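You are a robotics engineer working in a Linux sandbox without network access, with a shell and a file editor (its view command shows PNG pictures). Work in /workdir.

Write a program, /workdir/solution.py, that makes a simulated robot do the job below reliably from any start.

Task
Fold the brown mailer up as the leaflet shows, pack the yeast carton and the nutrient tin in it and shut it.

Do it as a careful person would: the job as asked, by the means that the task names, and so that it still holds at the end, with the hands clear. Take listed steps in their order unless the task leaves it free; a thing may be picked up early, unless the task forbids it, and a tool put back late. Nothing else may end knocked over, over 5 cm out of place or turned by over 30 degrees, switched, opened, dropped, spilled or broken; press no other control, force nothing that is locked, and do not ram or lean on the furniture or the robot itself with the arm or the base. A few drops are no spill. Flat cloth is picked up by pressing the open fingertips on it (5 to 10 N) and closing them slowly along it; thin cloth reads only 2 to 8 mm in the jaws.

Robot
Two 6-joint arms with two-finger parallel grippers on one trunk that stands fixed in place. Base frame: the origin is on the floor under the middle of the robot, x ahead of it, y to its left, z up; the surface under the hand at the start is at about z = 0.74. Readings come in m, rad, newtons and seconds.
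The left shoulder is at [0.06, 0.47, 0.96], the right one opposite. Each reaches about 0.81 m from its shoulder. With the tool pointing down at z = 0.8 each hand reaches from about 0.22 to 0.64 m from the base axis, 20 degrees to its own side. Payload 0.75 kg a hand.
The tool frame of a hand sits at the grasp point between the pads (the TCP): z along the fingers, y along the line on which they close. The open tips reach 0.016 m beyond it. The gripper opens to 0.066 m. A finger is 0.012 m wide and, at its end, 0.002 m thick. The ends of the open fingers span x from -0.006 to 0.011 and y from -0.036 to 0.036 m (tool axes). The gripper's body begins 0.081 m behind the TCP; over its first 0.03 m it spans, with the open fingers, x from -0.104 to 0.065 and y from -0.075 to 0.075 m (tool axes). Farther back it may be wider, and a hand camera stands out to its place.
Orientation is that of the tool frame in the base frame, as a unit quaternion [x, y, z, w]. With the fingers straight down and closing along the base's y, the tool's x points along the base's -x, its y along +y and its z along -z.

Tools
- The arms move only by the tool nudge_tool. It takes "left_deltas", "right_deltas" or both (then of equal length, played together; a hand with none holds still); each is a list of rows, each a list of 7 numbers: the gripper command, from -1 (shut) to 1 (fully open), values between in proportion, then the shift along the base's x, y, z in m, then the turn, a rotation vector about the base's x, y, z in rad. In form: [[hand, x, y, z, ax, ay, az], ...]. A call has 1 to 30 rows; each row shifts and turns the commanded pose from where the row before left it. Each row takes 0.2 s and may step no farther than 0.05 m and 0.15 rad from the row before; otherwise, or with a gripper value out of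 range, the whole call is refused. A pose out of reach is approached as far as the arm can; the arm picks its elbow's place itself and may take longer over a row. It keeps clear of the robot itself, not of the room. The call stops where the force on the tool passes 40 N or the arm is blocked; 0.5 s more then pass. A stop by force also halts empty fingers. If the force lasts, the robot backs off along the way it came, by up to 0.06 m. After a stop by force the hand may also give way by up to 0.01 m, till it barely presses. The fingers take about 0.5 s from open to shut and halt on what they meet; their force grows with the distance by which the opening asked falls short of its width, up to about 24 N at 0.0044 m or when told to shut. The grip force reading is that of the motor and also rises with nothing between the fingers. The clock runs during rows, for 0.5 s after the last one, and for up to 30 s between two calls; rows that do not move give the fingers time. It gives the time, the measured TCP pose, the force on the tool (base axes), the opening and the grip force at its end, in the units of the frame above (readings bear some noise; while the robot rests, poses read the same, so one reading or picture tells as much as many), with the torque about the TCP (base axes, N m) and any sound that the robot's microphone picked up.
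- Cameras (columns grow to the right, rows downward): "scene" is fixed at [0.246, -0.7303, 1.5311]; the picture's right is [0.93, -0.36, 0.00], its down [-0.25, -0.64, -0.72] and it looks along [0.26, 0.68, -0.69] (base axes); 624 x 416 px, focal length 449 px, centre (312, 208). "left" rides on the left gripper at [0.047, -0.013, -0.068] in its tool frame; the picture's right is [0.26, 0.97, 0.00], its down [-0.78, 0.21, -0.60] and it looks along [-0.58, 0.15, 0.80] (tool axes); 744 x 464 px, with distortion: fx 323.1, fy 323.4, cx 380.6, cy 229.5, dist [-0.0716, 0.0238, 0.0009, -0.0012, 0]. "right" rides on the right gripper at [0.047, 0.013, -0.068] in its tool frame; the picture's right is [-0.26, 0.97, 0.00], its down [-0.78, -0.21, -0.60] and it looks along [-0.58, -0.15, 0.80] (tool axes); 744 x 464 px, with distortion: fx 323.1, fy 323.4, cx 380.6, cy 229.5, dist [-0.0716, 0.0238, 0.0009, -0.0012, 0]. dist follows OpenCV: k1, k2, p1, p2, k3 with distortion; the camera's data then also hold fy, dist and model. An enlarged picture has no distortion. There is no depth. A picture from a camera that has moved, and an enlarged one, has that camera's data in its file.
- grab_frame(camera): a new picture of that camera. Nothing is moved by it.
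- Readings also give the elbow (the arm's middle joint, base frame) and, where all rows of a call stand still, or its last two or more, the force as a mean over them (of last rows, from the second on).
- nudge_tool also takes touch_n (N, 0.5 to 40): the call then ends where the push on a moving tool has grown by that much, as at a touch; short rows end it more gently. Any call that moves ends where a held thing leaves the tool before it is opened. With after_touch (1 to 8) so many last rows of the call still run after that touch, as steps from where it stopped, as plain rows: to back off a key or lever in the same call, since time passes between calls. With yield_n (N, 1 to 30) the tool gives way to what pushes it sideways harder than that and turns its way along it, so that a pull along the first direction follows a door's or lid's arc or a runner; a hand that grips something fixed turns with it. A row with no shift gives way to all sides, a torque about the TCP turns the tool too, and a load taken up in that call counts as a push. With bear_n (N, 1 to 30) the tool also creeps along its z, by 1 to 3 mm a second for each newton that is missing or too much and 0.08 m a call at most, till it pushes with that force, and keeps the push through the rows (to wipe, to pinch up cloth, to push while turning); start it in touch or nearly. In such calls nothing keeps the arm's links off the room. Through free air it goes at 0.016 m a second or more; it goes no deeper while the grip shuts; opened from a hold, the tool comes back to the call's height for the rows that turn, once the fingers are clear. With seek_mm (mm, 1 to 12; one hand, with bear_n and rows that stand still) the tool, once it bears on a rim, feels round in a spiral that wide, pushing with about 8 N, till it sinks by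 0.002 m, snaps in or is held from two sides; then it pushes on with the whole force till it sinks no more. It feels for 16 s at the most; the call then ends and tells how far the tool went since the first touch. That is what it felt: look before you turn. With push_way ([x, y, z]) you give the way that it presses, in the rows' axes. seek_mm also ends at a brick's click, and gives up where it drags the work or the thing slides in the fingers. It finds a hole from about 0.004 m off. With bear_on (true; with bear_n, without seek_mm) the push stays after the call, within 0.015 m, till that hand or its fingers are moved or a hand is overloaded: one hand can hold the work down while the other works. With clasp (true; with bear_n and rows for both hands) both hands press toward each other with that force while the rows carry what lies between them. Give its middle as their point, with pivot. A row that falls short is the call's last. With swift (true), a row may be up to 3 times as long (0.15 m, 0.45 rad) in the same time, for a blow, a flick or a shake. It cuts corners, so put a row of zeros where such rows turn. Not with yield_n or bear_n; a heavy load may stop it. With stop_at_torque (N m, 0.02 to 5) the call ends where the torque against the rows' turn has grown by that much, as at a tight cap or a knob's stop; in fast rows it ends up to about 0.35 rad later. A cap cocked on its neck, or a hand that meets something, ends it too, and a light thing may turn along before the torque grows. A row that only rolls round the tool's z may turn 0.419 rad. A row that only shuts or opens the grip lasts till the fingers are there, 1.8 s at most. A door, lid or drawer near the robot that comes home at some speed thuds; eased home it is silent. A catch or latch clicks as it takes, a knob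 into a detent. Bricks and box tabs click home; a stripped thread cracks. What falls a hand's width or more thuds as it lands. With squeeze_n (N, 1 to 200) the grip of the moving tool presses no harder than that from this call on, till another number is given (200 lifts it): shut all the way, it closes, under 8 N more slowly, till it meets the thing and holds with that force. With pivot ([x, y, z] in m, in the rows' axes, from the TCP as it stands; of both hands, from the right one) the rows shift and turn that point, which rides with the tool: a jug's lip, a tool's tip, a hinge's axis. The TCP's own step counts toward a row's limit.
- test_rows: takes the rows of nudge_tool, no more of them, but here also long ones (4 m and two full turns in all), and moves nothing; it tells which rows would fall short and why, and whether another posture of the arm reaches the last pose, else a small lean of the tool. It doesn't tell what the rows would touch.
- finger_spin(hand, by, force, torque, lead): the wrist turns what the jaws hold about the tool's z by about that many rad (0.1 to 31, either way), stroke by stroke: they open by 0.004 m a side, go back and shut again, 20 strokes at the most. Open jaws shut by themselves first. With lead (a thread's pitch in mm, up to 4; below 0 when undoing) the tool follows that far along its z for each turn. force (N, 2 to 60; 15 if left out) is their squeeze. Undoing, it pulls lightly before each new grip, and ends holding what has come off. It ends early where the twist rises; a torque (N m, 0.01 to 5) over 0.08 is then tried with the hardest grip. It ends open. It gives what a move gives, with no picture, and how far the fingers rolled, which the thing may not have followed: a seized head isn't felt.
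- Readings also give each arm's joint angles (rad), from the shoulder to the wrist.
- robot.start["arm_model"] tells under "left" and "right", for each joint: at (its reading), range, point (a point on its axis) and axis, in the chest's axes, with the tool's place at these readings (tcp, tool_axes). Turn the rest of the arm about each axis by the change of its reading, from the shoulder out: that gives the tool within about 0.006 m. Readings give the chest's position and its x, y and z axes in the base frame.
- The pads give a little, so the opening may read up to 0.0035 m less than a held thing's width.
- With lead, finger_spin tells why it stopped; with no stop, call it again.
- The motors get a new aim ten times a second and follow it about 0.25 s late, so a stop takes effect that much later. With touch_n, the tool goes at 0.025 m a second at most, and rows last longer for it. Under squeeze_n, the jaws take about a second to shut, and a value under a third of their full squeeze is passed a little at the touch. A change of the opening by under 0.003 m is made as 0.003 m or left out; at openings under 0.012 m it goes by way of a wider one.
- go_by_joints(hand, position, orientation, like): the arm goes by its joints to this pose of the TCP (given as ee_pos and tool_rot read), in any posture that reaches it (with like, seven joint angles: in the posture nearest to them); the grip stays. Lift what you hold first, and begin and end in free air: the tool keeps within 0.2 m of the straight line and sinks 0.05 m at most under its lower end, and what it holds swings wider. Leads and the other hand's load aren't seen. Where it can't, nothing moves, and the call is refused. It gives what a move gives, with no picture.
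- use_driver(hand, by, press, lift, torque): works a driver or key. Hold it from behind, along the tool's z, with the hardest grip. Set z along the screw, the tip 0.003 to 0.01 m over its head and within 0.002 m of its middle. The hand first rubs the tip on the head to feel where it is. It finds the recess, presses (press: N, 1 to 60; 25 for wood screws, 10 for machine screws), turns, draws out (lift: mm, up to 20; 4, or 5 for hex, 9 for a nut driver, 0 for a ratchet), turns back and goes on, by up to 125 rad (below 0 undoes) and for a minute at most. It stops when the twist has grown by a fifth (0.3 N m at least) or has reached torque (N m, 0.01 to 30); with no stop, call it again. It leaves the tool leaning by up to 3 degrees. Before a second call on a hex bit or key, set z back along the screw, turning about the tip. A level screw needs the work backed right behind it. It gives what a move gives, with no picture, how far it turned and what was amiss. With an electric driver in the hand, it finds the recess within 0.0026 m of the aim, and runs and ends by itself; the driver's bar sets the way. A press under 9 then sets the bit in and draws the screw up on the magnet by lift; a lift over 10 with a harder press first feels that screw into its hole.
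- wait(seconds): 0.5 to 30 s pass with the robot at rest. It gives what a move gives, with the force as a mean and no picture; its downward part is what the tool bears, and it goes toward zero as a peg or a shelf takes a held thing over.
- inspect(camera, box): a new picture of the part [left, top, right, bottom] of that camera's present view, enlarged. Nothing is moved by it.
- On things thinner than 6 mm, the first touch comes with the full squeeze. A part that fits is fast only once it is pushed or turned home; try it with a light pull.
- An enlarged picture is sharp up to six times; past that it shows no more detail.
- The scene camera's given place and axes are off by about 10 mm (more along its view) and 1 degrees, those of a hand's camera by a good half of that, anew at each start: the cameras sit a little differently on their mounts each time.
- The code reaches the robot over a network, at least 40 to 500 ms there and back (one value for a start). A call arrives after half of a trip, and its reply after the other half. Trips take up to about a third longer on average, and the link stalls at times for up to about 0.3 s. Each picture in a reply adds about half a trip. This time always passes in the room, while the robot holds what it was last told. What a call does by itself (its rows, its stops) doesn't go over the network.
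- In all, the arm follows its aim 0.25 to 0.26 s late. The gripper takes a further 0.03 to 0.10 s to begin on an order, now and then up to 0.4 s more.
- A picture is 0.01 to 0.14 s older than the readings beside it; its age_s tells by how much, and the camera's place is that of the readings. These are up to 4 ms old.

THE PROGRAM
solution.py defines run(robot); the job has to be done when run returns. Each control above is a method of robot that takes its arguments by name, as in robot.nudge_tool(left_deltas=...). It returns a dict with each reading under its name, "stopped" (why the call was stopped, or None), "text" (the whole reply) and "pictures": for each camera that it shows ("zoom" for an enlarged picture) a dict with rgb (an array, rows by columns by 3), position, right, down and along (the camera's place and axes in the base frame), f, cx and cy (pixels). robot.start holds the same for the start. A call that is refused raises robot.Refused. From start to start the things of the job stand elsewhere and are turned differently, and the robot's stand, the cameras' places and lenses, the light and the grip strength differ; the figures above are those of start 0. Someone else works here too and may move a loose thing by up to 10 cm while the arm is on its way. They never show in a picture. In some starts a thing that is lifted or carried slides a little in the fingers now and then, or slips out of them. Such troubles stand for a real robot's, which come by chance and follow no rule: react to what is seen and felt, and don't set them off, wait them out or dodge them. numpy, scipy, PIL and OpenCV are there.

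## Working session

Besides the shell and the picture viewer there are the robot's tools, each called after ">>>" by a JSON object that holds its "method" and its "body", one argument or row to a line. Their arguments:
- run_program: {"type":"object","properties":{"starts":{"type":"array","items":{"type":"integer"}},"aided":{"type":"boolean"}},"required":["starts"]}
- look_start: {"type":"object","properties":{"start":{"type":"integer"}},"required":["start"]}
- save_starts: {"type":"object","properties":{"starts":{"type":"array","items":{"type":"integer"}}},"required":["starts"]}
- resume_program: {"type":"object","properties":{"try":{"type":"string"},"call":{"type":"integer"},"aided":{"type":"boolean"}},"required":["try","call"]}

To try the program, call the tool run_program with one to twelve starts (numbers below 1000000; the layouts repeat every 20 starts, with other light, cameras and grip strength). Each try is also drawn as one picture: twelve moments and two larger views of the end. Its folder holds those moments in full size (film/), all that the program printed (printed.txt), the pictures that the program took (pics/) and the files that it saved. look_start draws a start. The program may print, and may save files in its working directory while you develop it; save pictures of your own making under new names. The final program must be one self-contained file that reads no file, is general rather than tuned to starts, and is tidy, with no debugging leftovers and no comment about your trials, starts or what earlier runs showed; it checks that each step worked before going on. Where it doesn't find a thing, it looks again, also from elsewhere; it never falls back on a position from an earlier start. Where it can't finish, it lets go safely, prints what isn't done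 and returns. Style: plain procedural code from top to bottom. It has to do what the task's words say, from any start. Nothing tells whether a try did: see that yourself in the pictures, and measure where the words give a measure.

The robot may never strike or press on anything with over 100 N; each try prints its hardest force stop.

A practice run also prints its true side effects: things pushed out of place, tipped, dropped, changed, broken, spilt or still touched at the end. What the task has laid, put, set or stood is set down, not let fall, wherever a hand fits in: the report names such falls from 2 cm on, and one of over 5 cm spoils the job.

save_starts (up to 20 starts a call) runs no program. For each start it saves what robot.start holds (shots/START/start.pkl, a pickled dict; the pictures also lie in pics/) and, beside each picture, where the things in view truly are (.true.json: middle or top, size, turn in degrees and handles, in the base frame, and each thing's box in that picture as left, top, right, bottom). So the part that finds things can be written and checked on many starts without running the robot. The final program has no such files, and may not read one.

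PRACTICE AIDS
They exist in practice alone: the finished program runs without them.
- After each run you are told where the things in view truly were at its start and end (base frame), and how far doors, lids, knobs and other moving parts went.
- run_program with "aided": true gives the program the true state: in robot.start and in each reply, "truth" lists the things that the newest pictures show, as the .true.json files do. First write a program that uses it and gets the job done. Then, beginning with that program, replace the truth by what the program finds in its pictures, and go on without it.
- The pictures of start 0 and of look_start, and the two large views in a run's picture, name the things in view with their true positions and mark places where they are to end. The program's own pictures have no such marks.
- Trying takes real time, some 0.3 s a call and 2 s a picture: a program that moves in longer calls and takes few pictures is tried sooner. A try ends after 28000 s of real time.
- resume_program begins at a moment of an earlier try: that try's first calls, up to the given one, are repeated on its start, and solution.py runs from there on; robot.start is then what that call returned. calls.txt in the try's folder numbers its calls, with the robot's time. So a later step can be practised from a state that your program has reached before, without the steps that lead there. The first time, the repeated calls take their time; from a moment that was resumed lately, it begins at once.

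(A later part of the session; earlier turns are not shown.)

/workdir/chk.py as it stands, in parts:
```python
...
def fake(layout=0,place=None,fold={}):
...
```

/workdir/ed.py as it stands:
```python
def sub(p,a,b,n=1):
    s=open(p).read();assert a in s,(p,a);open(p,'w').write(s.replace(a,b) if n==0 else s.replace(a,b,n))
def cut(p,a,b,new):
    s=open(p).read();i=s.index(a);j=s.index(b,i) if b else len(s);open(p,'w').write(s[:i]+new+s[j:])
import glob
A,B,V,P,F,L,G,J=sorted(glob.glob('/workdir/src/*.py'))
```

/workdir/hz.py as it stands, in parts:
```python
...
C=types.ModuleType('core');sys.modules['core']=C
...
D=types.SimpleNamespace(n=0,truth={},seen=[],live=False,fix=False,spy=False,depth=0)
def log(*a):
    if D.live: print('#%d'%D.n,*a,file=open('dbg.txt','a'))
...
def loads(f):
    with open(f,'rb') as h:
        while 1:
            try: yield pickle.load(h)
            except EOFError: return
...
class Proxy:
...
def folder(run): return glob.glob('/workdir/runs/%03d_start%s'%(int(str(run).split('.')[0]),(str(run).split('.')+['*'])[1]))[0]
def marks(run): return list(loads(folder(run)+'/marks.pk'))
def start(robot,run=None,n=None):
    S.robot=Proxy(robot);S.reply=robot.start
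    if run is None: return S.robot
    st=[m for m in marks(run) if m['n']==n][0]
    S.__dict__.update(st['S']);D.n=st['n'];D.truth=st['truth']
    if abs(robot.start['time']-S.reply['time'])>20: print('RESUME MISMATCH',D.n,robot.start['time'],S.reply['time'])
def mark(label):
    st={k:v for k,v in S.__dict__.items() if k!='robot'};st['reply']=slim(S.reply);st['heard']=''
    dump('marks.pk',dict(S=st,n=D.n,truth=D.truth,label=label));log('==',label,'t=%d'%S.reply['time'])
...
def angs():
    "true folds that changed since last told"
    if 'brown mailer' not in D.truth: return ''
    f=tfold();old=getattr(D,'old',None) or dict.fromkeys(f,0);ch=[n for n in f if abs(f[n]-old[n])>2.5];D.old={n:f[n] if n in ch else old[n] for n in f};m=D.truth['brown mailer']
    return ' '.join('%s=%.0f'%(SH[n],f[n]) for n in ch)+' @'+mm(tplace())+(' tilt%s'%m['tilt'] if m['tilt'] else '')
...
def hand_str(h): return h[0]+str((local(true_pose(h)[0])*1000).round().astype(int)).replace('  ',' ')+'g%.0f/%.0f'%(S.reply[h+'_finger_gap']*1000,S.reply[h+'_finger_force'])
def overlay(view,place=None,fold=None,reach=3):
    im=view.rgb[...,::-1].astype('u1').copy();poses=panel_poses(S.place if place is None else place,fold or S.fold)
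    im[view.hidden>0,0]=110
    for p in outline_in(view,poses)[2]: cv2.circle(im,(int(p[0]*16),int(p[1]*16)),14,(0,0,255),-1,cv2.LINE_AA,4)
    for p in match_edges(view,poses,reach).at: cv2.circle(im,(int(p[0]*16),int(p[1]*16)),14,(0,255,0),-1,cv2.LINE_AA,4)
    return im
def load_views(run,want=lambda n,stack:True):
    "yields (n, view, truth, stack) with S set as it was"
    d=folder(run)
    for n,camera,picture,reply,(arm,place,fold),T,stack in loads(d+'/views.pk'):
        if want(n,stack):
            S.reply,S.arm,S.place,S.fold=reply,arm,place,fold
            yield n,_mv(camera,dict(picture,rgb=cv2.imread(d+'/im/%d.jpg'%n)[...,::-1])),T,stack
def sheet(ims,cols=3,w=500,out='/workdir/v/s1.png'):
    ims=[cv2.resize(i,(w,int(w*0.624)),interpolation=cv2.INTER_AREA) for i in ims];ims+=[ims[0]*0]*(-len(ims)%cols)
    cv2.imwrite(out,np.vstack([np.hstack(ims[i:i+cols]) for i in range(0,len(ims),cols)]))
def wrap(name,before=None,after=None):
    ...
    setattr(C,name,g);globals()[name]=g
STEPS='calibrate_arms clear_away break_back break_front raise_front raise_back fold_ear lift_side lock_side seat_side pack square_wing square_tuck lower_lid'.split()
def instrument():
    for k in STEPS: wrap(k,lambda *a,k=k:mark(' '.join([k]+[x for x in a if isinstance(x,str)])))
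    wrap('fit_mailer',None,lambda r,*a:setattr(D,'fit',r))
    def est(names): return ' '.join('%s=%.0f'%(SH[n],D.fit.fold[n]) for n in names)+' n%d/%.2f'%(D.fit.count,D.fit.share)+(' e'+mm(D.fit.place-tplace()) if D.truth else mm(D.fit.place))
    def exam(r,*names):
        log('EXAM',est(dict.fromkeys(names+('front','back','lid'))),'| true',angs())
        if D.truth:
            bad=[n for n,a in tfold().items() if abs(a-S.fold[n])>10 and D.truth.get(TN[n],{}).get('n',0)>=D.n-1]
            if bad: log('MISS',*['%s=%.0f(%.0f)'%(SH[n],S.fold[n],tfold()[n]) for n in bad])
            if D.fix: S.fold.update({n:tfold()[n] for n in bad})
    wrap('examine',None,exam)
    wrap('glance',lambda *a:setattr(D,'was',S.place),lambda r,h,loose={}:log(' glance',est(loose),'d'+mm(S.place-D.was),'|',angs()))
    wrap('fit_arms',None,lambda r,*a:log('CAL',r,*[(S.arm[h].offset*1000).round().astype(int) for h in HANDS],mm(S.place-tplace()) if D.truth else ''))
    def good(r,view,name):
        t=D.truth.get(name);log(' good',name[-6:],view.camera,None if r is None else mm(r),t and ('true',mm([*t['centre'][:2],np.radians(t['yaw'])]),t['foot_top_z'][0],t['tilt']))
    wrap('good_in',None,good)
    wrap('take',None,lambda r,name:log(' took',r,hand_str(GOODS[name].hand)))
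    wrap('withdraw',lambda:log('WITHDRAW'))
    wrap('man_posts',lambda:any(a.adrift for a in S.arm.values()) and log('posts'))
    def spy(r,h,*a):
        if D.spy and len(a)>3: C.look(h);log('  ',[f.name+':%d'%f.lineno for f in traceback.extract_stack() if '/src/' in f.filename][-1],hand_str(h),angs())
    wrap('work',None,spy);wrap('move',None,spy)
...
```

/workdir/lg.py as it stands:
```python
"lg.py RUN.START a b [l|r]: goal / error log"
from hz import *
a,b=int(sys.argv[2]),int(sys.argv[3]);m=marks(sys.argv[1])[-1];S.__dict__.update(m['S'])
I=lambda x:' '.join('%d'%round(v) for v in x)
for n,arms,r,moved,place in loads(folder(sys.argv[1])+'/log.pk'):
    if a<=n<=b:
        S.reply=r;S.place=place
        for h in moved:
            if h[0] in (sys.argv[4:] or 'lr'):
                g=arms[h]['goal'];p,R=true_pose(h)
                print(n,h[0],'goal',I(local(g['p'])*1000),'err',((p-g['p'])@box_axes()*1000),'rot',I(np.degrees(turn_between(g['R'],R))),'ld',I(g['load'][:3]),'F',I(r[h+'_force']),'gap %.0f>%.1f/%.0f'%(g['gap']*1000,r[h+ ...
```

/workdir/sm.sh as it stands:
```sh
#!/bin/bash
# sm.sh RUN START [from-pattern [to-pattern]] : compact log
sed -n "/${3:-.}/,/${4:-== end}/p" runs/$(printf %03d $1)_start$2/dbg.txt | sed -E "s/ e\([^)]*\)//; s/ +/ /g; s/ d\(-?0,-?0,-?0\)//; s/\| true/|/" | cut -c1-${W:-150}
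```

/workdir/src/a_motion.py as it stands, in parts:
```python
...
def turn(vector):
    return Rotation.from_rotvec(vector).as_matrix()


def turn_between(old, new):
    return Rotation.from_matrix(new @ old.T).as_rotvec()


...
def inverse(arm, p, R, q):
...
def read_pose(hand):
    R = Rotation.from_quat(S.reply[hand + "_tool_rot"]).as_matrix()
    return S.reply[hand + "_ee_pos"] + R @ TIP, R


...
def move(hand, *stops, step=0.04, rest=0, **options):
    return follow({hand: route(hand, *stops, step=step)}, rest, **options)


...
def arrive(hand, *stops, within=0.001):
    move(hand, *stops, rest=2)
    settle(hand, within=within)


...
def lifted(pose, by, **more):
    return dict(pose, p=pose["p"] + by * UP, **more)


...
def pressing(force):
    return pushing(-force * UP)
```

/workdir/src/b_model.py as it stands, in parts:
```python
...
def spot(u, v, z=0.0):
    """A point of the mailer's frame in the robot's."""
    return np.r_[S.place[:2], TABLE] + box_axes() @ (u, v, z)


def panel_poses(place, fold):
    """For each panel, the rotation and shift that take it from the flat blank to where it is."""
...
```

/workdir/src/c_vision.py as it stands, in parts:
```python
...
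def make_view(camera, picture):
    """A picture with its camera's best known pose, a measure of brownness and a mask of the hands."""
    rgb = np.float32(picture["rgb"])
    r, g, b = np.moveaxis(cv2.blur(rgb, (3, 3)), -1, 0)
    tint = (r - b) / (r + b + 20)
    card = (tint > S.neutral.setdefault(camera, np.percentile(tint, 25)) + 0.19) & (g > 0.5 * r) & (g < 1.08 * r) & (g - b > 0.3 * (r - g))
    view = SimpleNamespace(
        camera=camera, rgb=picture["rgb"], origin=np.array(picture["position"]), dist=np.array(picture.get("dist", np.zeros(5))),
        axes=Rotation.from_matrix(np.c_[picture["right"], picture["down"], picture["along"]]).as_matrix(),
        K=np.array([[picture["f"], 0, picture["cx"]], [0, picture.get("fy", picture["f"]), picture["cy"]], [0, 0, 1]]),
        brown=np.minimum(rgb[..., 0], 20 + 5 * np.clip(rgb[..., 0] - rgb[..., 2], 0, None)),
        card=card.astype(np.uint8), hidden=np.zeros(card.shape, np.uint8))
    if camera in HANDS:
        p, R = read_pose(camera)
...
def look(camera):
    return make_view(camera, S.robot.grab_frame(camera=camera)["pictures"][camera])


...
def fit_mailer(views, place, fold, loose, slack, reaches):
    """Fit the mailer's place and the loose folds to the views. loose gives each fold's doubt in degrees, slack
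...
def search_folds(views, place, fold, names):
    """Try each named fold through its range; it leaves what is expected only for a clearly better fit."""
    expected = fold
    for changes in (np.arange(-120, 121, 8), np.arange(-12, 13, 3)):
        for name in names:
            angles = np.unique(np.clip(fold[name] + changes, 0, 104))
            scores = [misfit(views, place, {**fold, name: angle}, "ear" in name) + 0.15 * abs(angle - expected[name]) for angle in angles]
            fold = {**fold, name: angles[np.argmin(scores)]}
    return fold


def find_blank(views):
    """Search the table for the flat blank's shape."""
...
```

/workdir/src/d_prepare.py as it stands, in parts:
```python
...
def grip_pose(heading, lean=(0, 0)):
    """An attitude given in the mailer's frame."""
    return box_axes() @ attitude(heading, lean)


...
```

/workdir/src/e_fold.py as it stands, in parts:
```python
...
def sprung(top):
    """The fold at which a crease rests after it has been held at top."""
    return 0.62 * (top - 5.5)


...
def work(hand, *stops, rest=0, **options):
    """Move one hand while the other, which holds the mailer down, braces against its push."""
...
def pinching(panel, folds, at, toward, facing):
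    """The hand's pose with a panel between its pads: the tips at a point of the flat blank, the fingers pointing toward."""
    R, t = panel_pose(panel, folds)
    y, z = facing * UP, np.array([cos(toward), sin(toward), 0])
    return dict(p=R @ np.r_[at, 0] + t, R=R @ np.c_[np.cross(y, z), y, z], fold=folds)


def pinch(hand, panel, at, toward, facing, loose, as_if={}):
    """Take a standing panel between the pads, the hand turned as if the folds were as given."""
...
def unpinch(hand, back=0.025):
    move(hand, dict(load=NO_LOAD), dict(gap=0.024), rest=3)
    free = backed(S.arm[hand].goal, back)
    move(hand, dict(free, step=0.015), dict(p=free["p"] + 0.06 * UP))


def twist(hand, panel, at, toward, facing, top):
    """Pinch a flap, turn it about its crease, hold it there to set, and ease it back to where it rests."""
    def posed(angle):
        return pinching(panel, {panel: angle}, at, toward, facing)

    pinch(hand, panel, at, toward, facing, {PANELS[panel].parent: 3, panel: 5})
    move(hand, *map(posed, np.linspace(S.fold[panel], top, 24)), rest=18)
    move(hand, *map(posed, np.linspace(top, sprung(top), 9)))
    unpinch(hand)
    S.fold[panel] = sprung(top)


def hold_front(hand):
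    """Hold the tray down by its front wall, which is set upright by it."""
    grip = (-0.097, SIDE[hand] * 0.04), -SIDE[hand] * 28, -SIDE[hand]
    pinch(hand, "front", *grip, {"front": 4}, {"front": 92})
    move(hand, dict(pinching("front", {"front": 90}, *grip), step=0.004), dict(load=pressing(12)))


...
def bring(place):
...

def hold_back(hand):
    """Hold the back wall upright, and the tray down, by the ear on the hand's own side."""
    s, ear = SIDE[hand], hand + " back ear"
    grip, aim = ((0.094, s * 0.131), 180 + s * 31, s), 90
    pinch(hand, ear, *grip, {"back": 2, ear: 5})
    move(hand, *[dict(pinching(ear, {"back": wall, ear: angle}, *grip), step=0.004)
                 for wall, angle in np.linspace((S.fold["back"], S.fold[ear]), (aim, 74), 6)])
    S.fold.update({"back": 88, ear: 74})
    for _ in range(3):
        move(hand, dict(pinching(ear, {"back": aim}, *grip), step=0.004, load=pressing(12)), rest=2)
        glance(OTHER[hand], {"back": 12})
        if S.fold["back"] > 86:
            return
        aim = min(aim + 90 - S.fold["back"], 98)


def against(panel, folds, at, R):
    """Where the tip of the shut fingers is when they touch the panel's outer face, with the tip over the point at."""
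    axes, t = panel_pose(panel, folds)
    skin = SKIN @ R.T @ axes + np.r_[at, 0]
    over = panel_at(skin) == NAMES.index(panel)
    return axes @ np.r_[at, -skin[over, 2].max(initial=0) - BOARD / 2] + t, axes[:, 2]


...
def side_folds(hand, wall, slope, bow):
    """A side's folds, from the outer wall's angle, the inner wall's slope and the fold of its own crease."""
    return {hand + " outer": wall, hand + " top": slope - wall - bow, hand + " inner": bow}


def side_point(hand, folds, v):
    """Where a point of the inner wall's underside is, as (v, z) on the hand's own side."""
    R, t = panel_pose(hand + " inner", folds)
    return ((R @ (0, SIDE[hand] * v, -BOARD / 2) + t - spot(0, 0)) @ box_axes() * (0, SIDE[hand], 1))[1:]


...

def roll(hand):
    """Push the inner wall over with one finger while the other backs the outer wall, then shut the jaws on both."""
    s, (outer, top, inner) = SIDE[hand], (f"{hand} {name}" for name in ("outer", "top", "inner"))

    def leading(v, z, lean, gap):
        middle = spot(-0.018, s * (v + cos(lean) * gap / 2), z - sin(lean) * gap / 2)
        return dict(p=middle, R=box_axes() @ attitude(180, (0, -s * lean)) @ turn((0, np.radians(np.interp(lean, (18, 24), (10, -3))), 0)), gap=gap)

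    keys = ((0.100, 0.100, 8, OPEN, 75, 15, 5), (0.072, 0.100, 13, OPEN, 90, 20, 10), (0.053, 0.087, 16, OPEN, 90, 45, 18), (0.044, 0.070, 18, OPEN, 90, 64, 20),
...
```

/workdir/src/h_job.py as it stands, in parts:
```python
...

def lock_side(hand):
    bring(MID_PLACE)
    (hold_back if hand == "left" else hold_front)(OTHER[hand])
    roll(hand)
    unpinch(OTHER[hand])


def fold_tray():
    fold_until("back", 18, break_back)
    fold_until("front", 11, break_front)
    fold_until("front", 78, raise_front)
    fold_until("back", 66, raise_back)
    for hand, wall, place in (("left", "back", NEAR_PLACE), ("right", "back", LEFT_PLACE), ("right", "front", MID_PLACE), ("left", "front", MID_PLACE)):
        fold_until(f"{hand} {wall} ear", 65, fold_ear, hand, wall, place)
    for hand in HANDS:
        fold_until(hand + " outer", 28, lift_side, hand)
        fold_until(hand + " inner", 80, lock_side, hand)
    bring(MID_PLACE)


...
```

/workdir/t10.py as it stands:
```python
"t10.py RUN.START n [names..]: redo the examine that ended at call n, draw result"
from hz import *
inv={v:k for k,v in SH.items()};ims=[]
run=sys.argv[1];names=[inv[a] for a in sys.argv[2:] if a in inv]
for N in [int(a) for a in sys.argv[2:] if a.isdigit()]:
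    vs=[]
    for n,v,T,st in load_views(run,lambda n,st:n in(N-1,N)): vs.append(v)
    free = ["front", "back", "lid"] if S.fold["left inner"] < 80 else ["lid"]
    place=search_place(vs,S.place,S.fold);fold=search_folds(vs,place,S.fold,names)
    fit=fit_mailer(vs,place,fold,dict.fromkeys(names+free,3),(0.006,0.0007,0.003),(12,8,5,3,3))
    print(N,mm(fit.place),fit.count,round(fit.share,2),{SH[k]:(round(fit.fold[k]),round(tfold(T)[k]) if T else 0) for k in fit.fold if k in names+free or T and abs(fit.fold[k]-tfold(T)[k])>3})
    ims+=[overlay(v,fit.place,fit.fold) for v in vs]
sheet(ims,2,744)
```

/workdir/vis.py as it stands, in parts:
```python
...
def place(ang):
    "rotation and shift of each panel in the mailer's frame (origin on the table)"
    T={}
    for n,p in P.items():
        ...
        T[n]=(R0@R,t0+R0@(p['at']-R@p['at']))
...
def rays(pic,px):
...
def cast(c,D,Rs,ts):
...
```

```bash
cd /workdir && python3 lg.py 57.24 415 431; echo; python3 lg.py 57.28 383 393 l;  W=150 ./sm.sh 57 22 '== lock_side' | head -9;  python3 lg.py 57.22 362 370 r; W=150 ./sm.sh 57 36 '== lock_side' '== pack' | grep -v _side:; W=150 ./sm.sh 57 25 '== break_back' '#244'
```

```text
415 r goal 34 -95 46 err [0.9 0.9 0.2] rot 0 0 0 ld 0 0 0 F -1 3 8 gap 0>1.8/33
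416 r goal 22 -101 34 err [-0.7 -0.9  0.6] rot 0 1 0 ld 0 0 0 F 7 12 -5 gap 0>1.8/33
418 r goal 22 -101 34 err [-1.4 -1.4 -0.3] rot 0 0 1 ld 0 0 -12 F 2 1 7 gap 0>1.8/32
420 l goal -18 235 68 err [-0.1 -2.1  0.5] rot 0 0 0 ld 0 0 0 F 2 0 6 gap 66>65.9/0
421 l goal -18 81 15 err [ 1.5  1.4 54.1] rot -17 0 0 ld 0 0 0 F 1 1 8 gap 28>65.9/0
421 r goal 25 -101 34 err [-1.9 -1.6 -0.5] rot 0 0 0 ld 0 0 -12 F 1 0 6 gap 0>1.8/34
422 l goal -18 81 15 err [ 0.1 -2.5  2. ] rot 0 0 0 ld 0 0 0 F -4 5 5 gap 28>28.8/1
422 r goal 25 -101 34 err [-2.1 -2.2 -1. ] rot 0 1 0 ld 0 0 -12 F 0 1 8 gap 0>1.8/33
424 l goal -18 90 18 err [ 1.1 -3.3  0.4] rot -1 0 0 ld 0 0 0 F 5 -11 -6 gap 4>8.5/22
425 l goal -18 90 18 err [ 1.5 -1.7 -0.1] rot 0 -1 0 ld 0 0 0 F 7 -10 -4 gap 16>16.9/1
426 l goal -18 90 18 err [ 1.6 -1.4 -0.2] rot -1 -1 0 ld 0 0 0 F 6 -10 0 gap 0>8.5/16
427 l goal -18 90 13 err [ 1.7 -1.3  3. ] rot -1 -1 0 ld 0 0 -12 F 0 -1 26 gap 0>8.5/18
428 l goal -18 90 13 err [ 1.8 -1.2  2.9] rot -1 -1 0 ld 0 0 0 F 0 -3 11 gap 0>8.5/17
429 l goal -18 90 13 err [0.5 0.4 0.1] rot 0 0 0 ld 0 0 0 F 1 -3 5 gap 40>39.6/1
430 l goal -18 89 85 err [-1.  -0.1 -2.8] rot 0 0 0 ld 0 0 0 F 0 1 -9 gap 0>0.0/26
431 l goal -40 170 150 err [-0.5  1.5 -1.2] rot 0 0 0 ld 0 0 0 F -8 6 0 gap 0>0.0/26

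383 l goal -18 81 15 err [-0.4 -3.7 49.3] rot -17 0 0 ld 0 0 0 F 1 1 7 gap 28>65.8/0
384 l goal -18 81 15 err [-1.  -3.5  2.3] rot 0 0 0 ld 0 0 0 F -5 6 6 gap 28>27.8/1
386 l goal -18 90 18 err [ 0.8 -3.3  1.3] rot -1 0 0 ld 0 0 0 F 9 -14 -6 gap 4>8.4/24
387 l goal -18 90 18 err [ 0.7 -2.2  1. ] rot -1 -1 0 ld 0 0 0 F 7 -9 -6 gap 16>16.7/1
388 l goal -18 90 18 err [ 0.8 -1.6  0.8] rot -1 -1 0 ld 0 0 0 F 6 -9 -1 gap 0>8.5/16
389 l goal -18 90 13 err [ 1.2 -1.6  4.4] rot 0 -1 0 ld 0 0 -12 F -4 4 28 gap 0>8.5/17
390 l goal -18 90 13 err [ 1.2 -1.7  4.5] rot 0 -1 0 ld 0 0 0 F -5 5 17 gap 0>8.5/16
391 l goal -18 90 13 err [ 1.3 -1.6  4.6] rot 0 -1 0 ld 0 0 0 F -1 3 0 gap 40>40.6/0
392 l goal -18 89 85 err [-1.3 -0.7 -2.6] rot 0 0 0 ld 0 0 0 F 0 2 -9 gap 0>0.0/22
393 l goal -40 170 150 err [-0.2  0.7  0.1] rot 0 0 0 ld 0 0 0 F -9 7 -1 gap 0>0.0/23
#356 == lock_side left t=693
#358 glance B=69 rbe=83 n127/0.73 d(0,1,0) | @(356,95,1)
#366 hold_back:232 r[ 22 -103 30]g2/29 B=89 rbe=74 @(357,93,1)
#368 glance B=89 n320/0.71 d(1,-5,-0) | @(357,93,1)
#370 STOP stopped in row 23 (left hand): the force on the tool passed its limit at 40 N (the readings are from after the stop); the commanded pose is 
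#370 UNFINISHED a hand was stopped on its way work:47 follow:198 l[-17 131 89]g62/0 r[ 43 -124 28]g3/28
#370 WITHDRAW
#373 posts
#386 EXAM lo=37 lt=-1 F=86 B=76 Lid=6 n485/0.72 | B=77 Lid=4 lw=-1 rbe=85 @(367,45,9)
362 r goal 35 -95 46 err [-1.9 -3.1 -3.2] rot -1 0 0 ld 0 0 0 F -12 -18 3 gap 30>30.0/0
363 r goal 35 -95 46 err [-1.9 -3.1 -3.2] rot -1 0 0 ld 0 0 0 F -12 -17 2 gap 30>30.0/0
364 r goal 35 -95 46 err [-1.9 -2.5 -3.2] rot 0 0 0 ld 0 0 0 F -4 -6 5 gap 0>2.0/29
365 r goal 22 -101 34 err [-0.4 -2.  -3.7] rot 0 1 0 ld 0 0 0 F 8 14 0 gap 0>2.0/29
367 r goal 22 -101 34 err [-0.7 -2.6 -4. ] rot 0 0 0 ld 0 0 -12 F 6 11 10 gap 0>2.0/29
370 r goal 22 -96 34 err [ 20.8 -28.5  -5.6] rot 0 1 -6 ld 0 0 -12 F 1 -2 4 gap 0>3.1/28
#383 == lock_side left t=733
#385 glance B=69 rbe=70 n157/0.67 d(2,-3,-0) | @(354,92,1)
#392 hold_back:232 r[ 24 -101 35]g2/26 B=92 lbe=88 rbe=68 @(376,99,-4) tilt1
#394 UNFINISHED the mailer has been moved glance:94 check_unmoved:88 l[-26 208 237]g66/0 r[ 24 -101 34]g2/26
#394 WITHDRAW
#400 EXAM lo=36 lt=10 F=85 B=82 Lid=4 n641/0.69 | B=78 lbe=83 @(375,98,-5)
#400 == lock_side left t=761
#402 glance F=86 n71/0.90 d(0,-1,0) | @(375,98,-5)
#411 EXAM F=86 B=76 Lid=9 n660/0.74 | @(361,90,1)
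#413 glance B=80 rbe=73 n137/0.59 | @(361,90,1)
#417 hold_back:232 r[ 21 -100 33]g2/26 B=88 rbe=73 @(362,94,0)
#419 glance B=83 n265/0.62 d(0,2,-1) | @(361,94,-1)
#421 glance B=81 n243/0.62 d(1,1,0) | @(361,94,-1)
#423 glance B=83 n206/0.52 | @(361,94,-1)
#428 roll:356 l[-19 80 14]g28/1 lfe=90 lbe=90 lo=90 lt=99 li=61 @(361,94,-1)
#432 TXT heard: click, click
#441 roll:369 l[-41 172 151]g0/19 lt=95 li=85 @(361,94,-1)
#446 EXAM lo=91 lt=87 F=89 B=88 Lid=0 n596/0.72 | F=91 @(350,95,-3)
#446 == lift_side right t=857
#448 glance F=91 n50/0.79 | @(350,95,-3)
#459 EXAM F=89 B=88 Lid=0 n645/0.87 | @(357,88,-1)
#462 glance F=91 n31/0.74 | @(357,88,-1)
#469 glance n77/0.72 d(1,-0,0) | @(357,89,-1) tilt1
#484 glance rt=16 n66/0.62 d(2,-1,-0) | ro=9 rt=3 ri=0 @(357,90,0)
#501 EXAM ro=37 rt=7 F=89 B=88 Lid=-1 n721/0.89 | ro=38 ri=9 @(354,88,-1)
#501 == lock_side right t=963
#503 glance F=90 n34/0.72 | @(354,88,-1)
#512 STOP stopped in row 12 (right hand): the held thing left the tool; the commanded pose is now the measured one
#514 roll:356 r[-14 -79 22]g28/2 rfe=90 rbe=90 ro=90 rt=98 ri=56 @(354,91,0)
#523 roll:369 r[ -35 -166 165]g0/20 rt=79 ri=100 @(353,91,-1)
#525 posts
#532 EXAM ro=93 rt=48 F=89 B=88 Lid=-1 n640/0.91 | @(353,90,-1)
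#532 MISS rbe=74(90) rt=48(79) ri=62(100)
#532 == lock_side right t=1029
#535 glance F=89 n9/0.47 | @(353,90,-1)
#542 TXT heard: click, click
#543 roll:356 r[-19 -82 16]g28/0 B=89 @(352,90,-1)
#556 roll:369 r[ -40 -169 151]g0/20 rt=94 ri=86 @(351,89,-2)
#561 EXAM ro=92 rt=90 F=89 B=88 Lid=1 n566/0.76 | @(350,90,-2)
#563 glance F=89 n11/0.52 | @(350,90,-2)
#571 EXAM F=89 B=88 Lid=1 n539/0.79 | @(358,88,0)
#571 == pack yeast carton t=1116
#94 == break_back t=161
#106 glance B=0 n139/0.90 d(1,-0,0) | @(325,68,0)
#113 pry:107 l[166 88 89]g42/0 B=3 @(324,68,1)
#116 pry:109 l[197 97 50]g66/0 @(324,68,1)
#121 EXAM B=3 F=1 Lid=-0 n993/1.00 | @(324,67,1)
#121 == break_back t=212
#130 glance B=3 n149/0.93 d(2,-0,0) | @(324,67,1)
#136 STOP stopped in row 4 (right hand): the force on the tool passed its limit at 40 N (the readings are from after the stop); the commanded pose is 
#136 UNFINISHED a hand was stopped on its way work:47 follow:198 l[197 96 5]g56/0 r[-1 11 6]g66/0
#136 WITHDRAW
#139 posts
#146 EXAM B=4 F=1 Lid=-1 n1002/1.00 | @(322,67,1)
#146 == break_back t=251
#153 glance B=3 n138/0.91 d(2,-1,0) | @(322,67,1)
#161 pry:107 l[181 95 73]g54/2 B=19 Lid=12 lw=7 @(322,67,1)
#163 pry:107 l[125 92 131]g31/1 B=52 @(322,67,1)
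#166 pry:109 l[183 98 79]g66/0 B=19 Lid=0 lw=1 @(322,67,1)
#171 EXAM B=19 F=1 Lid=-0 n953/1.00 | @(322,66,1)
#171 == break_front t=304
#180 EXAM F=1 B=21 Lid=0 n958/0.99 | @(379,123,1)
#186 glance n233/1.00 d(0,-1,-0) | @(379,123,1)
#191 lever:75 l[-81 73 23]g61/6 F=44 @(379,123,1)
#193 lever:77 l[-83 71 125]g66/0 F=18 @(379,123,1)
#197 EXAM F=66 B=21 Lid=1 n698/0.72 | @(379,123,1)
#197 == raise_front t=363
#206 sweep:135 l[-18 -24 47]g66/0 @(379,123,1)
#208 sweep:135 l[ 14 -22 18]g66/0 @(379,123,1)
#211 sweep:139 l[-48 -24 122]g66/0 @(379,123,1)
#215 EXAM F=79 B=21 Lid=0 n693/0.72 | @(379,122,1)
#215 == raise_back t=414
#232 sweep:135 l[ 7 104 151]g66/0 B=93 Lid=9 @(379,122,1)
#234 sweep:135 l[-92 102 81]g66/0 Lid=15 lbe=-3 lw=8 @(379,122,1)
#237 sweep:139 l[ 76 99 226]g66/0 B=78 Lid=4 lw=2 @(379,122,1)
#241 EXAM B=78 F=79 Lid=4 n662/0.67 | @(379,122,1)
#241 == fold_ear left back t=475
#244 UNFINISHED the mailer has been moved glance:94 check_unmoved:88 l[-69 42 84]g30/0 r[ -31 -209 235]g66/0
```

```bash
cd /workdir && for s in 23 26 29; do W=150 ./sm.sh 57 $s '== lift_side' | grep -m1 -B7 'UNFINISHED a hand' | grep -v 'STOP\|glance\|=='; done; python3 t10.py 57.25 197 F; cat > /tmp/c.py <<'E'
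from hz import *
ims=[]
for n,v,T,st in load_views('57.25',lambda n,st:n in(4,5,196,197)):
    if n>10: ims+=[overlay(v),np.dstack([v.card*255]*3)]
sheet(ims,2,600)
E
python3 - < /tmp/c.py
```

```text
#379 raise_side:333 l[-33 149 80]g2/20 lo=40 lt=13 li=13 @(355,87,-2) tilt4
#386 EXAM lo=35 lt=11 F=87 B=68 Lid=-2 n793/0.92 | F=87 lfe=86 lo=36 lt=10 li=8 ro=0 @(355,85,-2)
#393 hold_back:232 r[ 23 -101 34]g2/20 B=89 rbe=74 @(357,85,-3)
#397 UNFINISHED a hand was stopped on its way work:47 follow:198 l[-17 146 91]g65/0 r[ 40 -117 31]g3/20
#407 EXAM lo=36 lt=7 F=85 B=70 Lid=3 n792/0.91 | F=85 lo=35 li=10 ro=0 @(356,92,1)
#407 MISS rbe=67(82)
#414 hold_back:232 r[ 24 -100 37]g2/33 B=92 rbe=69 @(378,101,-4) tilt4
#418 UNFINISHED a hand was stopped on its way work:47 follow:198 l[-17 158 90]g63/1 r[ 18 -114 32]g2/33
#340 raise_side:333 l[-35 149 79]g2/20 lfe=86 lo=40 lt=13 li=11 @(353,99,1) tilt4
#347 EXAM lo=37 lt=9 F=88 B=66 Lid=2 n735/0.92 | F=87 lo=37 lt=11 li=7 ro=1 @(353,95,1)
#353 hold_back:232 r[ 22 -102 34]g2/20 B=90 lbe=85 rbe=73 @(354,95,1)
#357 UNFINISHED a hand was stopped on its way work:47 follow:198 l[-19 136 89]g65/0 r[ 42 -125 32]g3/20
197 (387,126,1) 690 0.79 {'F': (84, 18), 'B': (21, 21), 'Lid': (1, 0)}
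```

View /workdir/v/s1.png

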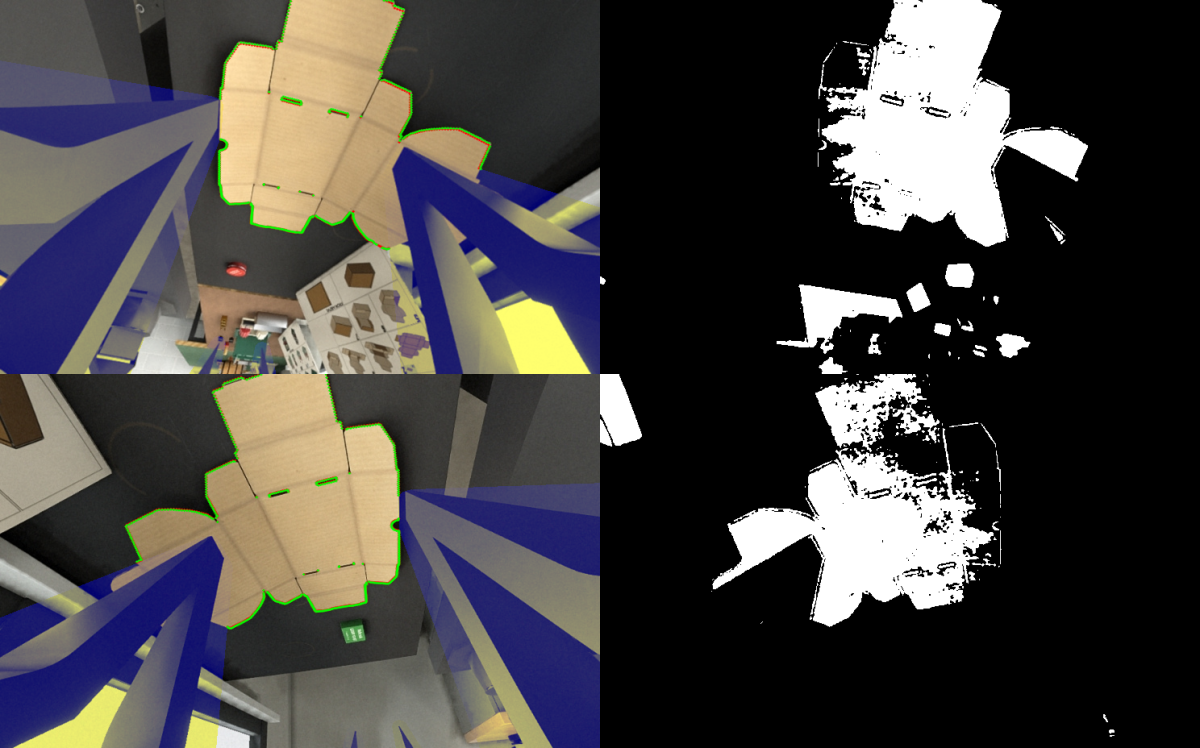

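```bash
cd /workdir && cat > t13.py <<'E'
from hz import *
for run in '57.22 57.23 57.24 57.25 57.26 57.28 57.29 57.36 56.31'.split():
    S.neutral={};acc={h:[] for h in HANDS};k=0
    for n,v,T,st in load_views(run,lambda n,st:n in(4,5) or 'examine' in st and n<350):
        if n<6: continue
        k+=1
        if k%6>1 : continue
        f=dict(S.fold);fit=fit_mailer([v],S.place,f,{},(0.006,0.0007,0.003),(12,8,5,3))
        if fit.share<0.75: continue
        rows,cols=(2+5*i for i in np.nonzero(v.hidden[2::5,2::5]==0));pan=cast(v.origin,v.rays,panel_poses(fit.place,f))
        m=np.zeros(v.card.shape,np.uint8);m[rows,cols]=1+(pan>=0);m=m[2::5,2::5];K=np.ones((5,5))
        core=(cv2.erode(m,K)==cv2.dilate(m,K))[rows//5,cols//5]
        r,g,b=cv2.blur(np.float32(v.rgb),(3,3))[rows,cols].T;t=(r-b)/(r+b+20)-S.neutral[v.camera]
        P=v.origin+v.rays*((TABLE-v.origin[2])/v.rays[:,2])[:,None];near=(np.linalg.norm(P[:,:2]-S.place[:2],axis=1)<0.33)
        acc[v.camera].append(np.c_[r,t,pan>=0][core&near])
    for h in HANDS:
        if not acc[h]: continue
        a=np.vstack(acc[h]);o=[]
        for lo,hi in((0,45),(45,80),(80,140),(140,256)):
            m=(a[:,0]>=lo)&(a[:,0]<hi);c,t=a[m&(a[:,2]>0),1],a[m&(a[:,2]==0),1]
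            o.append('%3s|%-3s'%('%d'%(100*np.percentile(t,97)) if len(t)>150 else '', '%d'%(100*np.percentile(c,3)) if len(c)>100 else ''))
        print(run,h[0],'%3d'%(100*S.neutral[h]),*o,'table r %d'%np.median(a[a[:,2]==0,0]))
E
python3 t13.py
```

```text
57.22 l   4   5|      3|      8|       |21  table r 41
57.22 r   0   2|      8|28     |23     |20  table r 36
57.23 l   0   4|      4|      4|25     |21  table r 46
57.23 r   2   6|      3|     34|25    7|20  table r 49
57.24 l   3   5|      2|      3|27     |19  table r 51
57.24 r   2   3|      1|       |27    7|20  table r 43
57.25 l   2   8|      3|      6|     20|19  table r 54
57.25 r   2   6|      2|      7|      6|17  table r 58
57.26 l  -2   9|      2|      9|24     |20  table r 50
57.26 r   0   6|      2|      9|24    9|20  table r 49
57.28 l   1   3|      2|      3|25     |20  table r 47
57.28 r   0   2|      2|       |24     |20  table r 41
57.29 l   2   3|      2|      2|25     |20  table r 45
57.29 r   5   3|      2|      4|      5|19  table r 46
57.36 l  -1   6|      2|      3|24     |20  table r 55
57.36 r   0   2|      2|      3|26     |20  table r 44
56.31 l  -6   1|      1|28     |25     |20  table r 49
56.31 r  -3   3|      1|       |27     |21  table r 47
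```

```bash
cd /workdir
cat > /tmp/e.py <<'E'
from ed import *
sub(V,'np.percentile(tint, 25)) + 0.19)','np.percentile(tint, 25)) + 0.12)')
sub(V,'''    return fold


def find_blank''','''    return {name: expected[name] if "ear" in name and abs(angle - expected[name]) < 22 else angle for name, angle in fold.items()}


def find_blank''')
sub(F,'''    unpinch(hand)
    S.fold[panel] = sprung(top)''','''    unpinch(hand)
    S.fold[panel] = sprung(top - 7)''')
sub(F,'''0.06 * UP))
    S.fold[panel] = sprung(top)''','''0.06 * UP))
    S.fold[panel] = sprung(0.94 * top)''')
cut(F,'def hold_back(','def against','''BACK_GRIP = ("right back ear", (0.094, -0.131), 149, -1)


def set_back(angle):
    """Turn the back wall, which the right hand holds by its ear."""
    ear, *grip = BACK_GRIP
    move("right", *[dict(pinching(ear, {"back": wall, ear: fold}, *grip), step=0.004, load=pressing(3))
                    for wall, fold in np.linspace((S.fold["back"], S.fold[ear]), (angle, 75), 5)], rest=1)
    S.fold.update({"back": angle, ear: 75})


''')
cut(F,'def roll(',None,'''def leading(hand, v, z, lean, gap):
    """The pose over a side wall with the tip of the finger inside the tray at (v, z)."""
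    s = SIDE[hand]
    middle = spot(-0.018, s * (v + cos(lean) * gap / 2), z - sin(lean) * gap / 2)
    return dict(p=middle, R=grip_pose(s * (2.5 * max(lean - 18, 0) - 180), (0, -s * lean)) @ turn((0, np.radians(10), 0)), gap=gap)


def lead_through(hand, *keys):
    work(hand, *[dict(leading(hand, *key), step=0.006, fold=side_folds(hand, a, a + b + c, c)) for *key, a, b, c in keys])


def swing_side(hand):
    """Push the side upright with one finger and tip the inner wall over the ears."""
    def behind(wall):
        return *side_point(hand, {hand + " outer": wall}, 0.2218) + (-0.003, -0.018), 3, OPEN

    wall, top, bow = (S.fold[f"{hand} {name}"] for name in ("outer", "top", "inner"))
    if wall + top + bow < 100:
        first = leading(hand, *np.add(behind(wall), (0.02, 0, 0, 0)))
        keys = [(*behind(angle), angle, top, bow) for angle in np.linspace(wall, 65, 3)]
        keys += [(0.072, 0.103, 13, OPEN, 90, 20, 10), (0.053, 0.087, 16, OPEN, 90, 45, 18)]
    else:  # the inner wall already hangs inward: straddle the ridge instead
        first = leading(hand, 0.102, 0.090, 24, 0.052)
        keys = [(0.099, 0.063, 24, 0.052, 49, 45, 78), (0.075, 0.070, 24, 0.052, 63, 35, 71), (0.052, 0.070, 18, 0.054, 85, 35, 71)]
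    arrive(hand, lifted(first, 0.06, R=grip_pose(-SIDE[hand] * 90)), lifted(first, 0.06), first, within=0.003)
    lead_through(hand, *keys)


def seat_side(hand):
    """Lead the inner wall down, shut the jaws on both walls and stroke it until the tabs click, then press the ridge home."""
    S.heard = ""
    S.fold.update(side_folds(hand, 50, 160, 64))
    lead_through(hand, (0.044, 0.070, 18, OPEN, 90, 64, 20), (0.040, 0.053, 15, 0.058, 90, 83, 20), (0.045, 0.034, 8, 0.051, 90, 93, 35),
                 (0.058, 0.027, 3, 0.037, 90, 93, 52), (0.070, 0.026, 0, 0.025, 90, 93, 68))
    move(hand, dict(leading(hand, 0.0853, 0.026, 0, 0.01), step=0.003, fold=side_folds(hand, 90, 270, 100)), rest=3)
    spy(hand)
    for squeeze, depth in ((8, 0.019), (12, 0.012)):
        move(hand, dict(gap=0.016), rest=2)
        move(hand, dict(gap=0), rest=6, squeeze_n=squeeze)
        move(hand, dict(leading(hand, 0.0903, depth, 0, 0), load=pressing(12), step=0.002), rest=2)
        spy(hand)
        if "click" in S.heard:
            break
    move(hand, dict(load=NO_LOAD))
    move(hand, dict(gap=0.04), rest=2, squeeze_n=200)
    ridge = leading(hand, 0.0868, 0.064, 0, 0)
    move(hand, dict(leading(hand, 0.069, 0.085, 0, 0.04), step=0.015), dict(gap=0), rest=2)
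    arrive(hand, lifted(ridge, 0.008), within=0.002)
    with suppress(Unfinished):
        move(hand, dict(ridge, step=0.004), dict(load=pressing(21)), rest=3)
    if S.heard.count("click") >= 2:
        S.fold.update(side_folds(hand, 90, 270, 87), **{"front": 89, "back": 88, hand + " front ear": 90, hand + " back ear": 90})
    move(hand, dict(load=NO_LOAD), lifted(ridge, 0.04), dict(p=spot(-0.04, SIDE[hand] * 0.17, 0.15)), dict(R=grip_pose(-SIDE[hand] * 90)))
''')
cut(J,'def lock_side','def fold_tray','''def lock_side(hand):
    """The first side needs the back wall held: leaning back a little while it passes the lid's wing, then upright."""
    bring(MID_PLACE)
    if hand == "left":
        pinch("right", *BACK_GRIP, {"back": 1})
        set_back(83)
        swing_side(hand)
        set_back(88)
    else:
        hold_front("left")
        swing_side(hand)
    seat_side(hand)
    unpinch(OTHER[hand])


''')
sub('hz.py',"def instrument():","def _spy(h):\n    if D.live and D.spy: C.look(h);log('   spy',hand_str(h),angs())\nC.spy=_spy\ndef instrument():")
sub('hz.py',"lock_side seat_side pack","lock_side pack")
sub('hz.py',"    wrap('fit_mailer',None","    wrap('seat_side',lambda h:mark('seat '+h))\n    wrap('fit_mailer',None")
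E
python3 - < /tmp/e.py; cat > /tmp/c.py <<'E'
from chk import *
for h in HANDS:
  for a,b,c in((49,32,71),(36,10,10)):
    fake(7,MID_PLACE,{'front':86,'back':70 if h=='left' else 88,'left front ear':85,'left back ear':85,'right front ear':85,'right back ear':85,'left outer':90,'left top':90,'left inner':90,h+' outer':a,h+' top':b,h+' inner':c})
    C.lock_side(h)
E
python3 - < /tmp/c.py | sed -E 's/[lr] (left|right) (inner|outer|top|front ear|back ear) [^;]*;? ?//g'; cat > solution.py <<'E'
import sys; sys.path.insert(0,'/workdir')
from hz import *
@guarded
def run(robot):
    D.spy=True
    start(robot,'57.28',368)
    C.fold_tray()
E
```

```text
lock_side left | l joint 213 @j4 49 45 78; 
lock_side left | 
lock_side right | l front 0 @90; 
lock_side right | l front 0 @90; 
```

>>> {"method": "resume_program", "body": {
  "try": "runs/057_start28",
  "call": 368,
  "aided": true
}}

```text
start 28: the program ran to its end; ended at 787 s after 39 calls; force stops 0; side effects: none; picture: runs/058_start28/film.png
truly, at the start (base frame, m): brown mailer middle [0.305, -0.081, 0.741], turned -76.0 degrees; yeast carton middle [0.403, 0.32, 0.749], turned -151.0 degrees; brown mailer inside top [0.309, -0.08, 0.743], turned -76.0 degrees; nutrient tin middle [0.398, -0.376, 0.749], turned -137.0 degrees; brown mailer left back ear middle [0.364, 0.055, 0.741], turned to 0.0 degrees (shut 90.0, open 0.0); brown mailer left outer wall middle [0.274, 0.039, 0.741], turned to 0.0 degrees (shut 90.0, open 0.0); brown mailer left wall top middle [0.266, 0.072, 0.741], turned to 0.0 degrees (shut 90.0, open 0.0); brown mailer left inner wall middle [0.257, 0.104, 0.741], turned to 0.0 degrees (shut 90.0, open 0.0); brown mailer left lid wing middle [0.457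, 0.066, 0.741], turned to 0.0 degrees (shut 90.0, open 0.0); brown mailer back wall middle [0.394, -0.059, 0.741], turned to -0.0 degrees (shut 90.0, open 0.0); brown mailer lid middle [0.482, -0.036, 0.741], turned to -0.0 degrees (shut 90.0, open 0.0); brown mailer right outer wall middle [0.336, -0.201, 0.741], turned to 0.0 degrees (shut 90.0, open 0.0); brown mailer right wall top middle [0.344, -0.234, 0.741], turned to 0.0 degrees (shut 90.0, open 0.0); brown mailer right front ear middle [0.246, -0.218, 0.741], turned to -0.0 degrees (shut 90.0, open 0.0); brown mailer front wall middle [0.216, -0.104, 0.741], turned to 0.0 degrees (shut 90.0, open 0.0); brown mailer right inner wall middle [0.352, -0.267, 0.741], turned to 0.0 degrees (shut 90.0, open 0.0)
truly, at the end (base frame, m): brown mailer middle [0.263, 0.116, 0.801], turned -86.0 degrees; yeast carton middle [0.374, 0.456, 0.749], turned 90.0 degrees; brown mailer inside top [0.265, 0.116, 0.798], turned -86.0 degrees; nutrient tin middle [0.398, -0.376, 0.749], turned -137.0 degrees; brown mailer left inner wall middle [0.323, 0.223, 0.817], turned to 46.0 degrees (shut 90.0, open 0.0); brown mailer left wall top middle [0.304, 0.249, 0.813], turned to 53.5 degrees (shut 90.0, open 0.0); brown mailer left front ear middle [0.28, 0.209, 0.846], turned to 85.8 degrees (shut 90.0, open 0.0); brown mailer left outer wall middle [0.279, 0.23, 0.807], turned to 51.5 degrees (shut 90.0, open 0.0); brown mailer right inner wall middle [0.278, -0.074, 0.802], turned to 0.6 degrees (shut 90.0, open 0.0); brown mailer right front ear middle [0.292, 0.025, 0.846], turned to 84.7 degrees (shut 90.0, open 0.0); brown mailer right wall top middle [0.275, -0.041, 0.802], turned to 0.8 degrees (shut 90.0, open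 0.0); brown mailer front wall middle [0.277, 0.117, 0.872], turned to 83.2 degrees (shut 90.0, open 0.0); brown mailer right outer wall middle [0.272, -0.008, 0.802], turned to 1.2 degrees (shut 90.0, open 0.0); brown mailer left back ear middle [0.3, 0.212, 0.769], turned to 83.7 degrees (shut 90.0, open 0.0); brown mailer left lid wing middle [0.393, 0.229, 0.742], turned to 1.1 degrees (shut 90.0, open 0.0); brown mailer right back ear middle [0.313, 0.019, 0.767], turned to 67.3 degrees (shut 90.0, open 0.0)
truly, parts that move: brown mailer left back ear turns from 90 (shut) to 0 (open) degrees: 0 at the start, -0.7 to 145.1 on the way, 83.7 at the end; brown mailer left outer wall turns from 90 (shut) to 0 (open) degrees: 0 at the start, -0.1 to 90 on the way, 51.5 at the end; brown mailer left wall top turns from 90 (shut) to 0 (open) degrees: 0 at the start, 0 to 98.8 on the way, 53.5 at the end; brown mailer left inner wall turns from 90 (shut) to 0 (open) degrees: 0 at the start, -1.1 to 81 on the way, 46 at the end; brown mailer left lid wing turns from 90 (shut) to 0 (open) degrees: 0 at the start, 0 to 8.1 on the way, 1.1 at the end; brown mailer back wall turns from 90 (shut) to 0 (open) degrees: -0 at the start, -0 to 84.6 on the way, 84.6 at the end; brown mailer lid turns from 90 (shut) to 0 (open) degrees: -0 at the start, -1.2 to 14.7 on the way, 0.2 at the end; brown mailer right outer wall turns from 90 (shut) to 0 (open) degrees: 0 at the start, -0.3 to 1.5 on the way, 1.2 at the end
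UNFINISHED the mailer does not look as it should
```

```bash
cd /workdir; ./sm.sh 58 28 | grep -v 'pry_side:\|raise_side:'
```

```text
#368 == lock_side left t=721
#370 glance B=68 n170/0.78 d(-0,1,0) | F=86 B=67 lfe=86 lbe=84 lo=38 lt=18 li=5 rfe=85 rbe=84 @(361,93,1)
#378 set_back:233 r[ 27 -102 36]g2/34 B=82 rbe=75 @(361,92,1)
#382 lead_through:342 l[-19 85 79]g66/1 lfe=90 lbe=90 lo=89 lt=48 li=14 @(360,91,2)
#384 set_back:233 r[ 23 -102 33]g2/33 @(360,91,1)
#384 == seat left t=753
#386 lead_through:342 l[-19 83 25]g24/2 lt=99 li=60 @(360,94,0)
#388 spy l[-17 87 28]g19/25 lt=88 li=77 @(360,96,0) tilt1
#392 spy l[-17 89 20]g20/8 lt=85 li=81 rbe=72 @(359,97,-1)
#393 TXT left hand out of reach, approached as far as the arm can: row 1 (row 1: the arm can't take that pose from this posture; short by 0.0 m and 0.
#393 UNFINISHED a hand was stopped on its way move:204 follow:198 l[-17 88 20]g20/8 r[ 19 -99 33]g2/33
#393 WITHDRAW
#396 posts
#407 UNFINISHED the mailer does not look as it should examine:79 l[ 33 208 230]g66/0 r[ 21 -208 237]g66/0
#407 == end t=786
```

```bash
cd /workdir && grep TXT runs/058_start28/dbg.txt | cut -c1-400; python3 lg.py 58.28 383 393; cat > /tmp/c.py <<'E'
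from hz import *
for n,arms,r,moved,place in loads(folder('58.28')+'/log.pk'):
    if 388<=n<=393: print(n,np.round(r['left_joint angles'],2).tolist())
m=marks('58.28')[-1];print(m['S']['arm']['left'].limits.T.tolist())
E
python3 - < /tmp/c.py; sed -n 392,394p runs/058_start28/calls.txt | cut -c1-300
```

```text
#393 TXT left hand out of reach, approached as far as the arm can: row 1 (row 1: the arm can't take that pose from this posture; short by 0.0 m and 0.07 rad)
383 r goal 23 -101 35 err [-0.  -1.7 -2.3] rot 0 0 0 ld 0 0 -3 F 8 14 -1 gap 0>1.8/33
385 l goal -18 82 26 err [-1.2  0.2 -0.6] rot 0 0 0 ld 0 0 0 F -4 8 4 gap 25>24.2/2
385 r goal 23 -101 35 err [-1.9 -0.1 -2.2] rot 0 0 0 ld 0 0 -3 F 6 11 0 gap 0>1.8/33
387 l goal -18 90 26 err [ 0.6 -3.4  1.7] rot 0 0 -1 ld 0 0 0 F 6 -12 -4 gap 10>19.0/25
389 l goal -18 90 26 err [ 1.1 -2.   1.8] rot 0 -1 -1 ld 0 0 0 F 8 -12 -4 gap 16>18.6/12
390 l goal -18 90 26 err [ 0.7 -1.3  1.6] rot 0 0 -1 ld 0 0 0 F 4 -6 -6 gap 0>18.8/7
391 l goal -18 90 19 err [ 0.8 -1.7  1.2] rot 0 0 0 ld 0 0 -12 F 0 -3 22 gap 0>20.3/8
393 l goal -18 90 19 err [ 0.8 -1.8  1.2] rot 0 0 0 ld 0 0 -12 F -2 2 3 gap 16>20.2/8
389 [0.88, 0.43, 0.0, 2.01, -0.26, 0.57, -2.02]
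390 [0.88, 0.43, 0.0, 2.01, -0.26, 0.58, -2.02]
391 [0.88, 0.45, 0.0, 2.01, -0.26, 0.55, -2.0]
393 [0.88, 0.45, 0.0, 2.01, -0.26, 0.55, -2.0]
[[-3.05433, -1.81514, 0.03491, -3.05433, -1.8326, -3.05433], [3.05433, 1.22173, 3.10669, 3.05433, 2.19911, 3.05433]]
392 765.2 s grab_frame
393 767.0 s nudge_tool
394 768.3 s nudge_tool
```

```bash
cd /workdir && grep -h -o "out of reach.*" runs/*/dbg.txt runs/*/printed.txt | sed -E 's/.*\(row [0-9]+: //; s/[0-9.]+ m and/X and/' | cut -c1-110 | sort | uniq -c | sort -rn | head -20; grep -l "from this posture" runs/*/dbg.txt runs/*/printed.txt; cat > /tmp/c.py <<'E'
from hz import *
m=marks('58.28')[-1];S.__dict__.update(m['S'])
for n,arms,r,moved,place in loads(folder('58.28')+'/log.pk'):
    if 390<=n<=393:
        a=arms['left'];S.reply=r;p,R=read_pose('left');print(n,(a['told'][0]-p)*1000,turn_between(R,a['told'][1])*1000,inverse(S.arm['left'],*a['told'],a['q'])*100)
E
python3 - < /tmp/c.py
```

```text
      9 joint 6 at its end (1 is at the shoulder); short by X and 0.017 rad)
      6 the arm would meet the robot's body; short by X and 0.0 rad)
      2 the arm would meet the robot's body; short by X and 0.017 rad)
      2 joint 6 at its end (1 is at the shoulder); short by X and 0.0 rad)
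      1 the arm would meet the robot's body; short by X and 0.035 rad)
      1 the arm can't take that pose from this posture; short by X and 0.07 rad)
      1 joint 2 at its end (1 is at the shoulder); short by X and 0.017 rad)
runs/058_start28/dbg.txt
390 [ 5.8 -3.5  7.4] [-21.9 -14.9   6.6] [  87.6   41.4  200.3  -25.3   56.9 -201.8]
391 [ -5.7  10.4 -19.3] [38.5 36.5  7.9] [  87.6   49.5  201.4  -25.7   55.4 -200.4]
393 [ -5.8  10.5 -19.3] [38.5 36.5  7.9] [  87.6   49.5  201.4  -25.7   55.4 -200.4]
```

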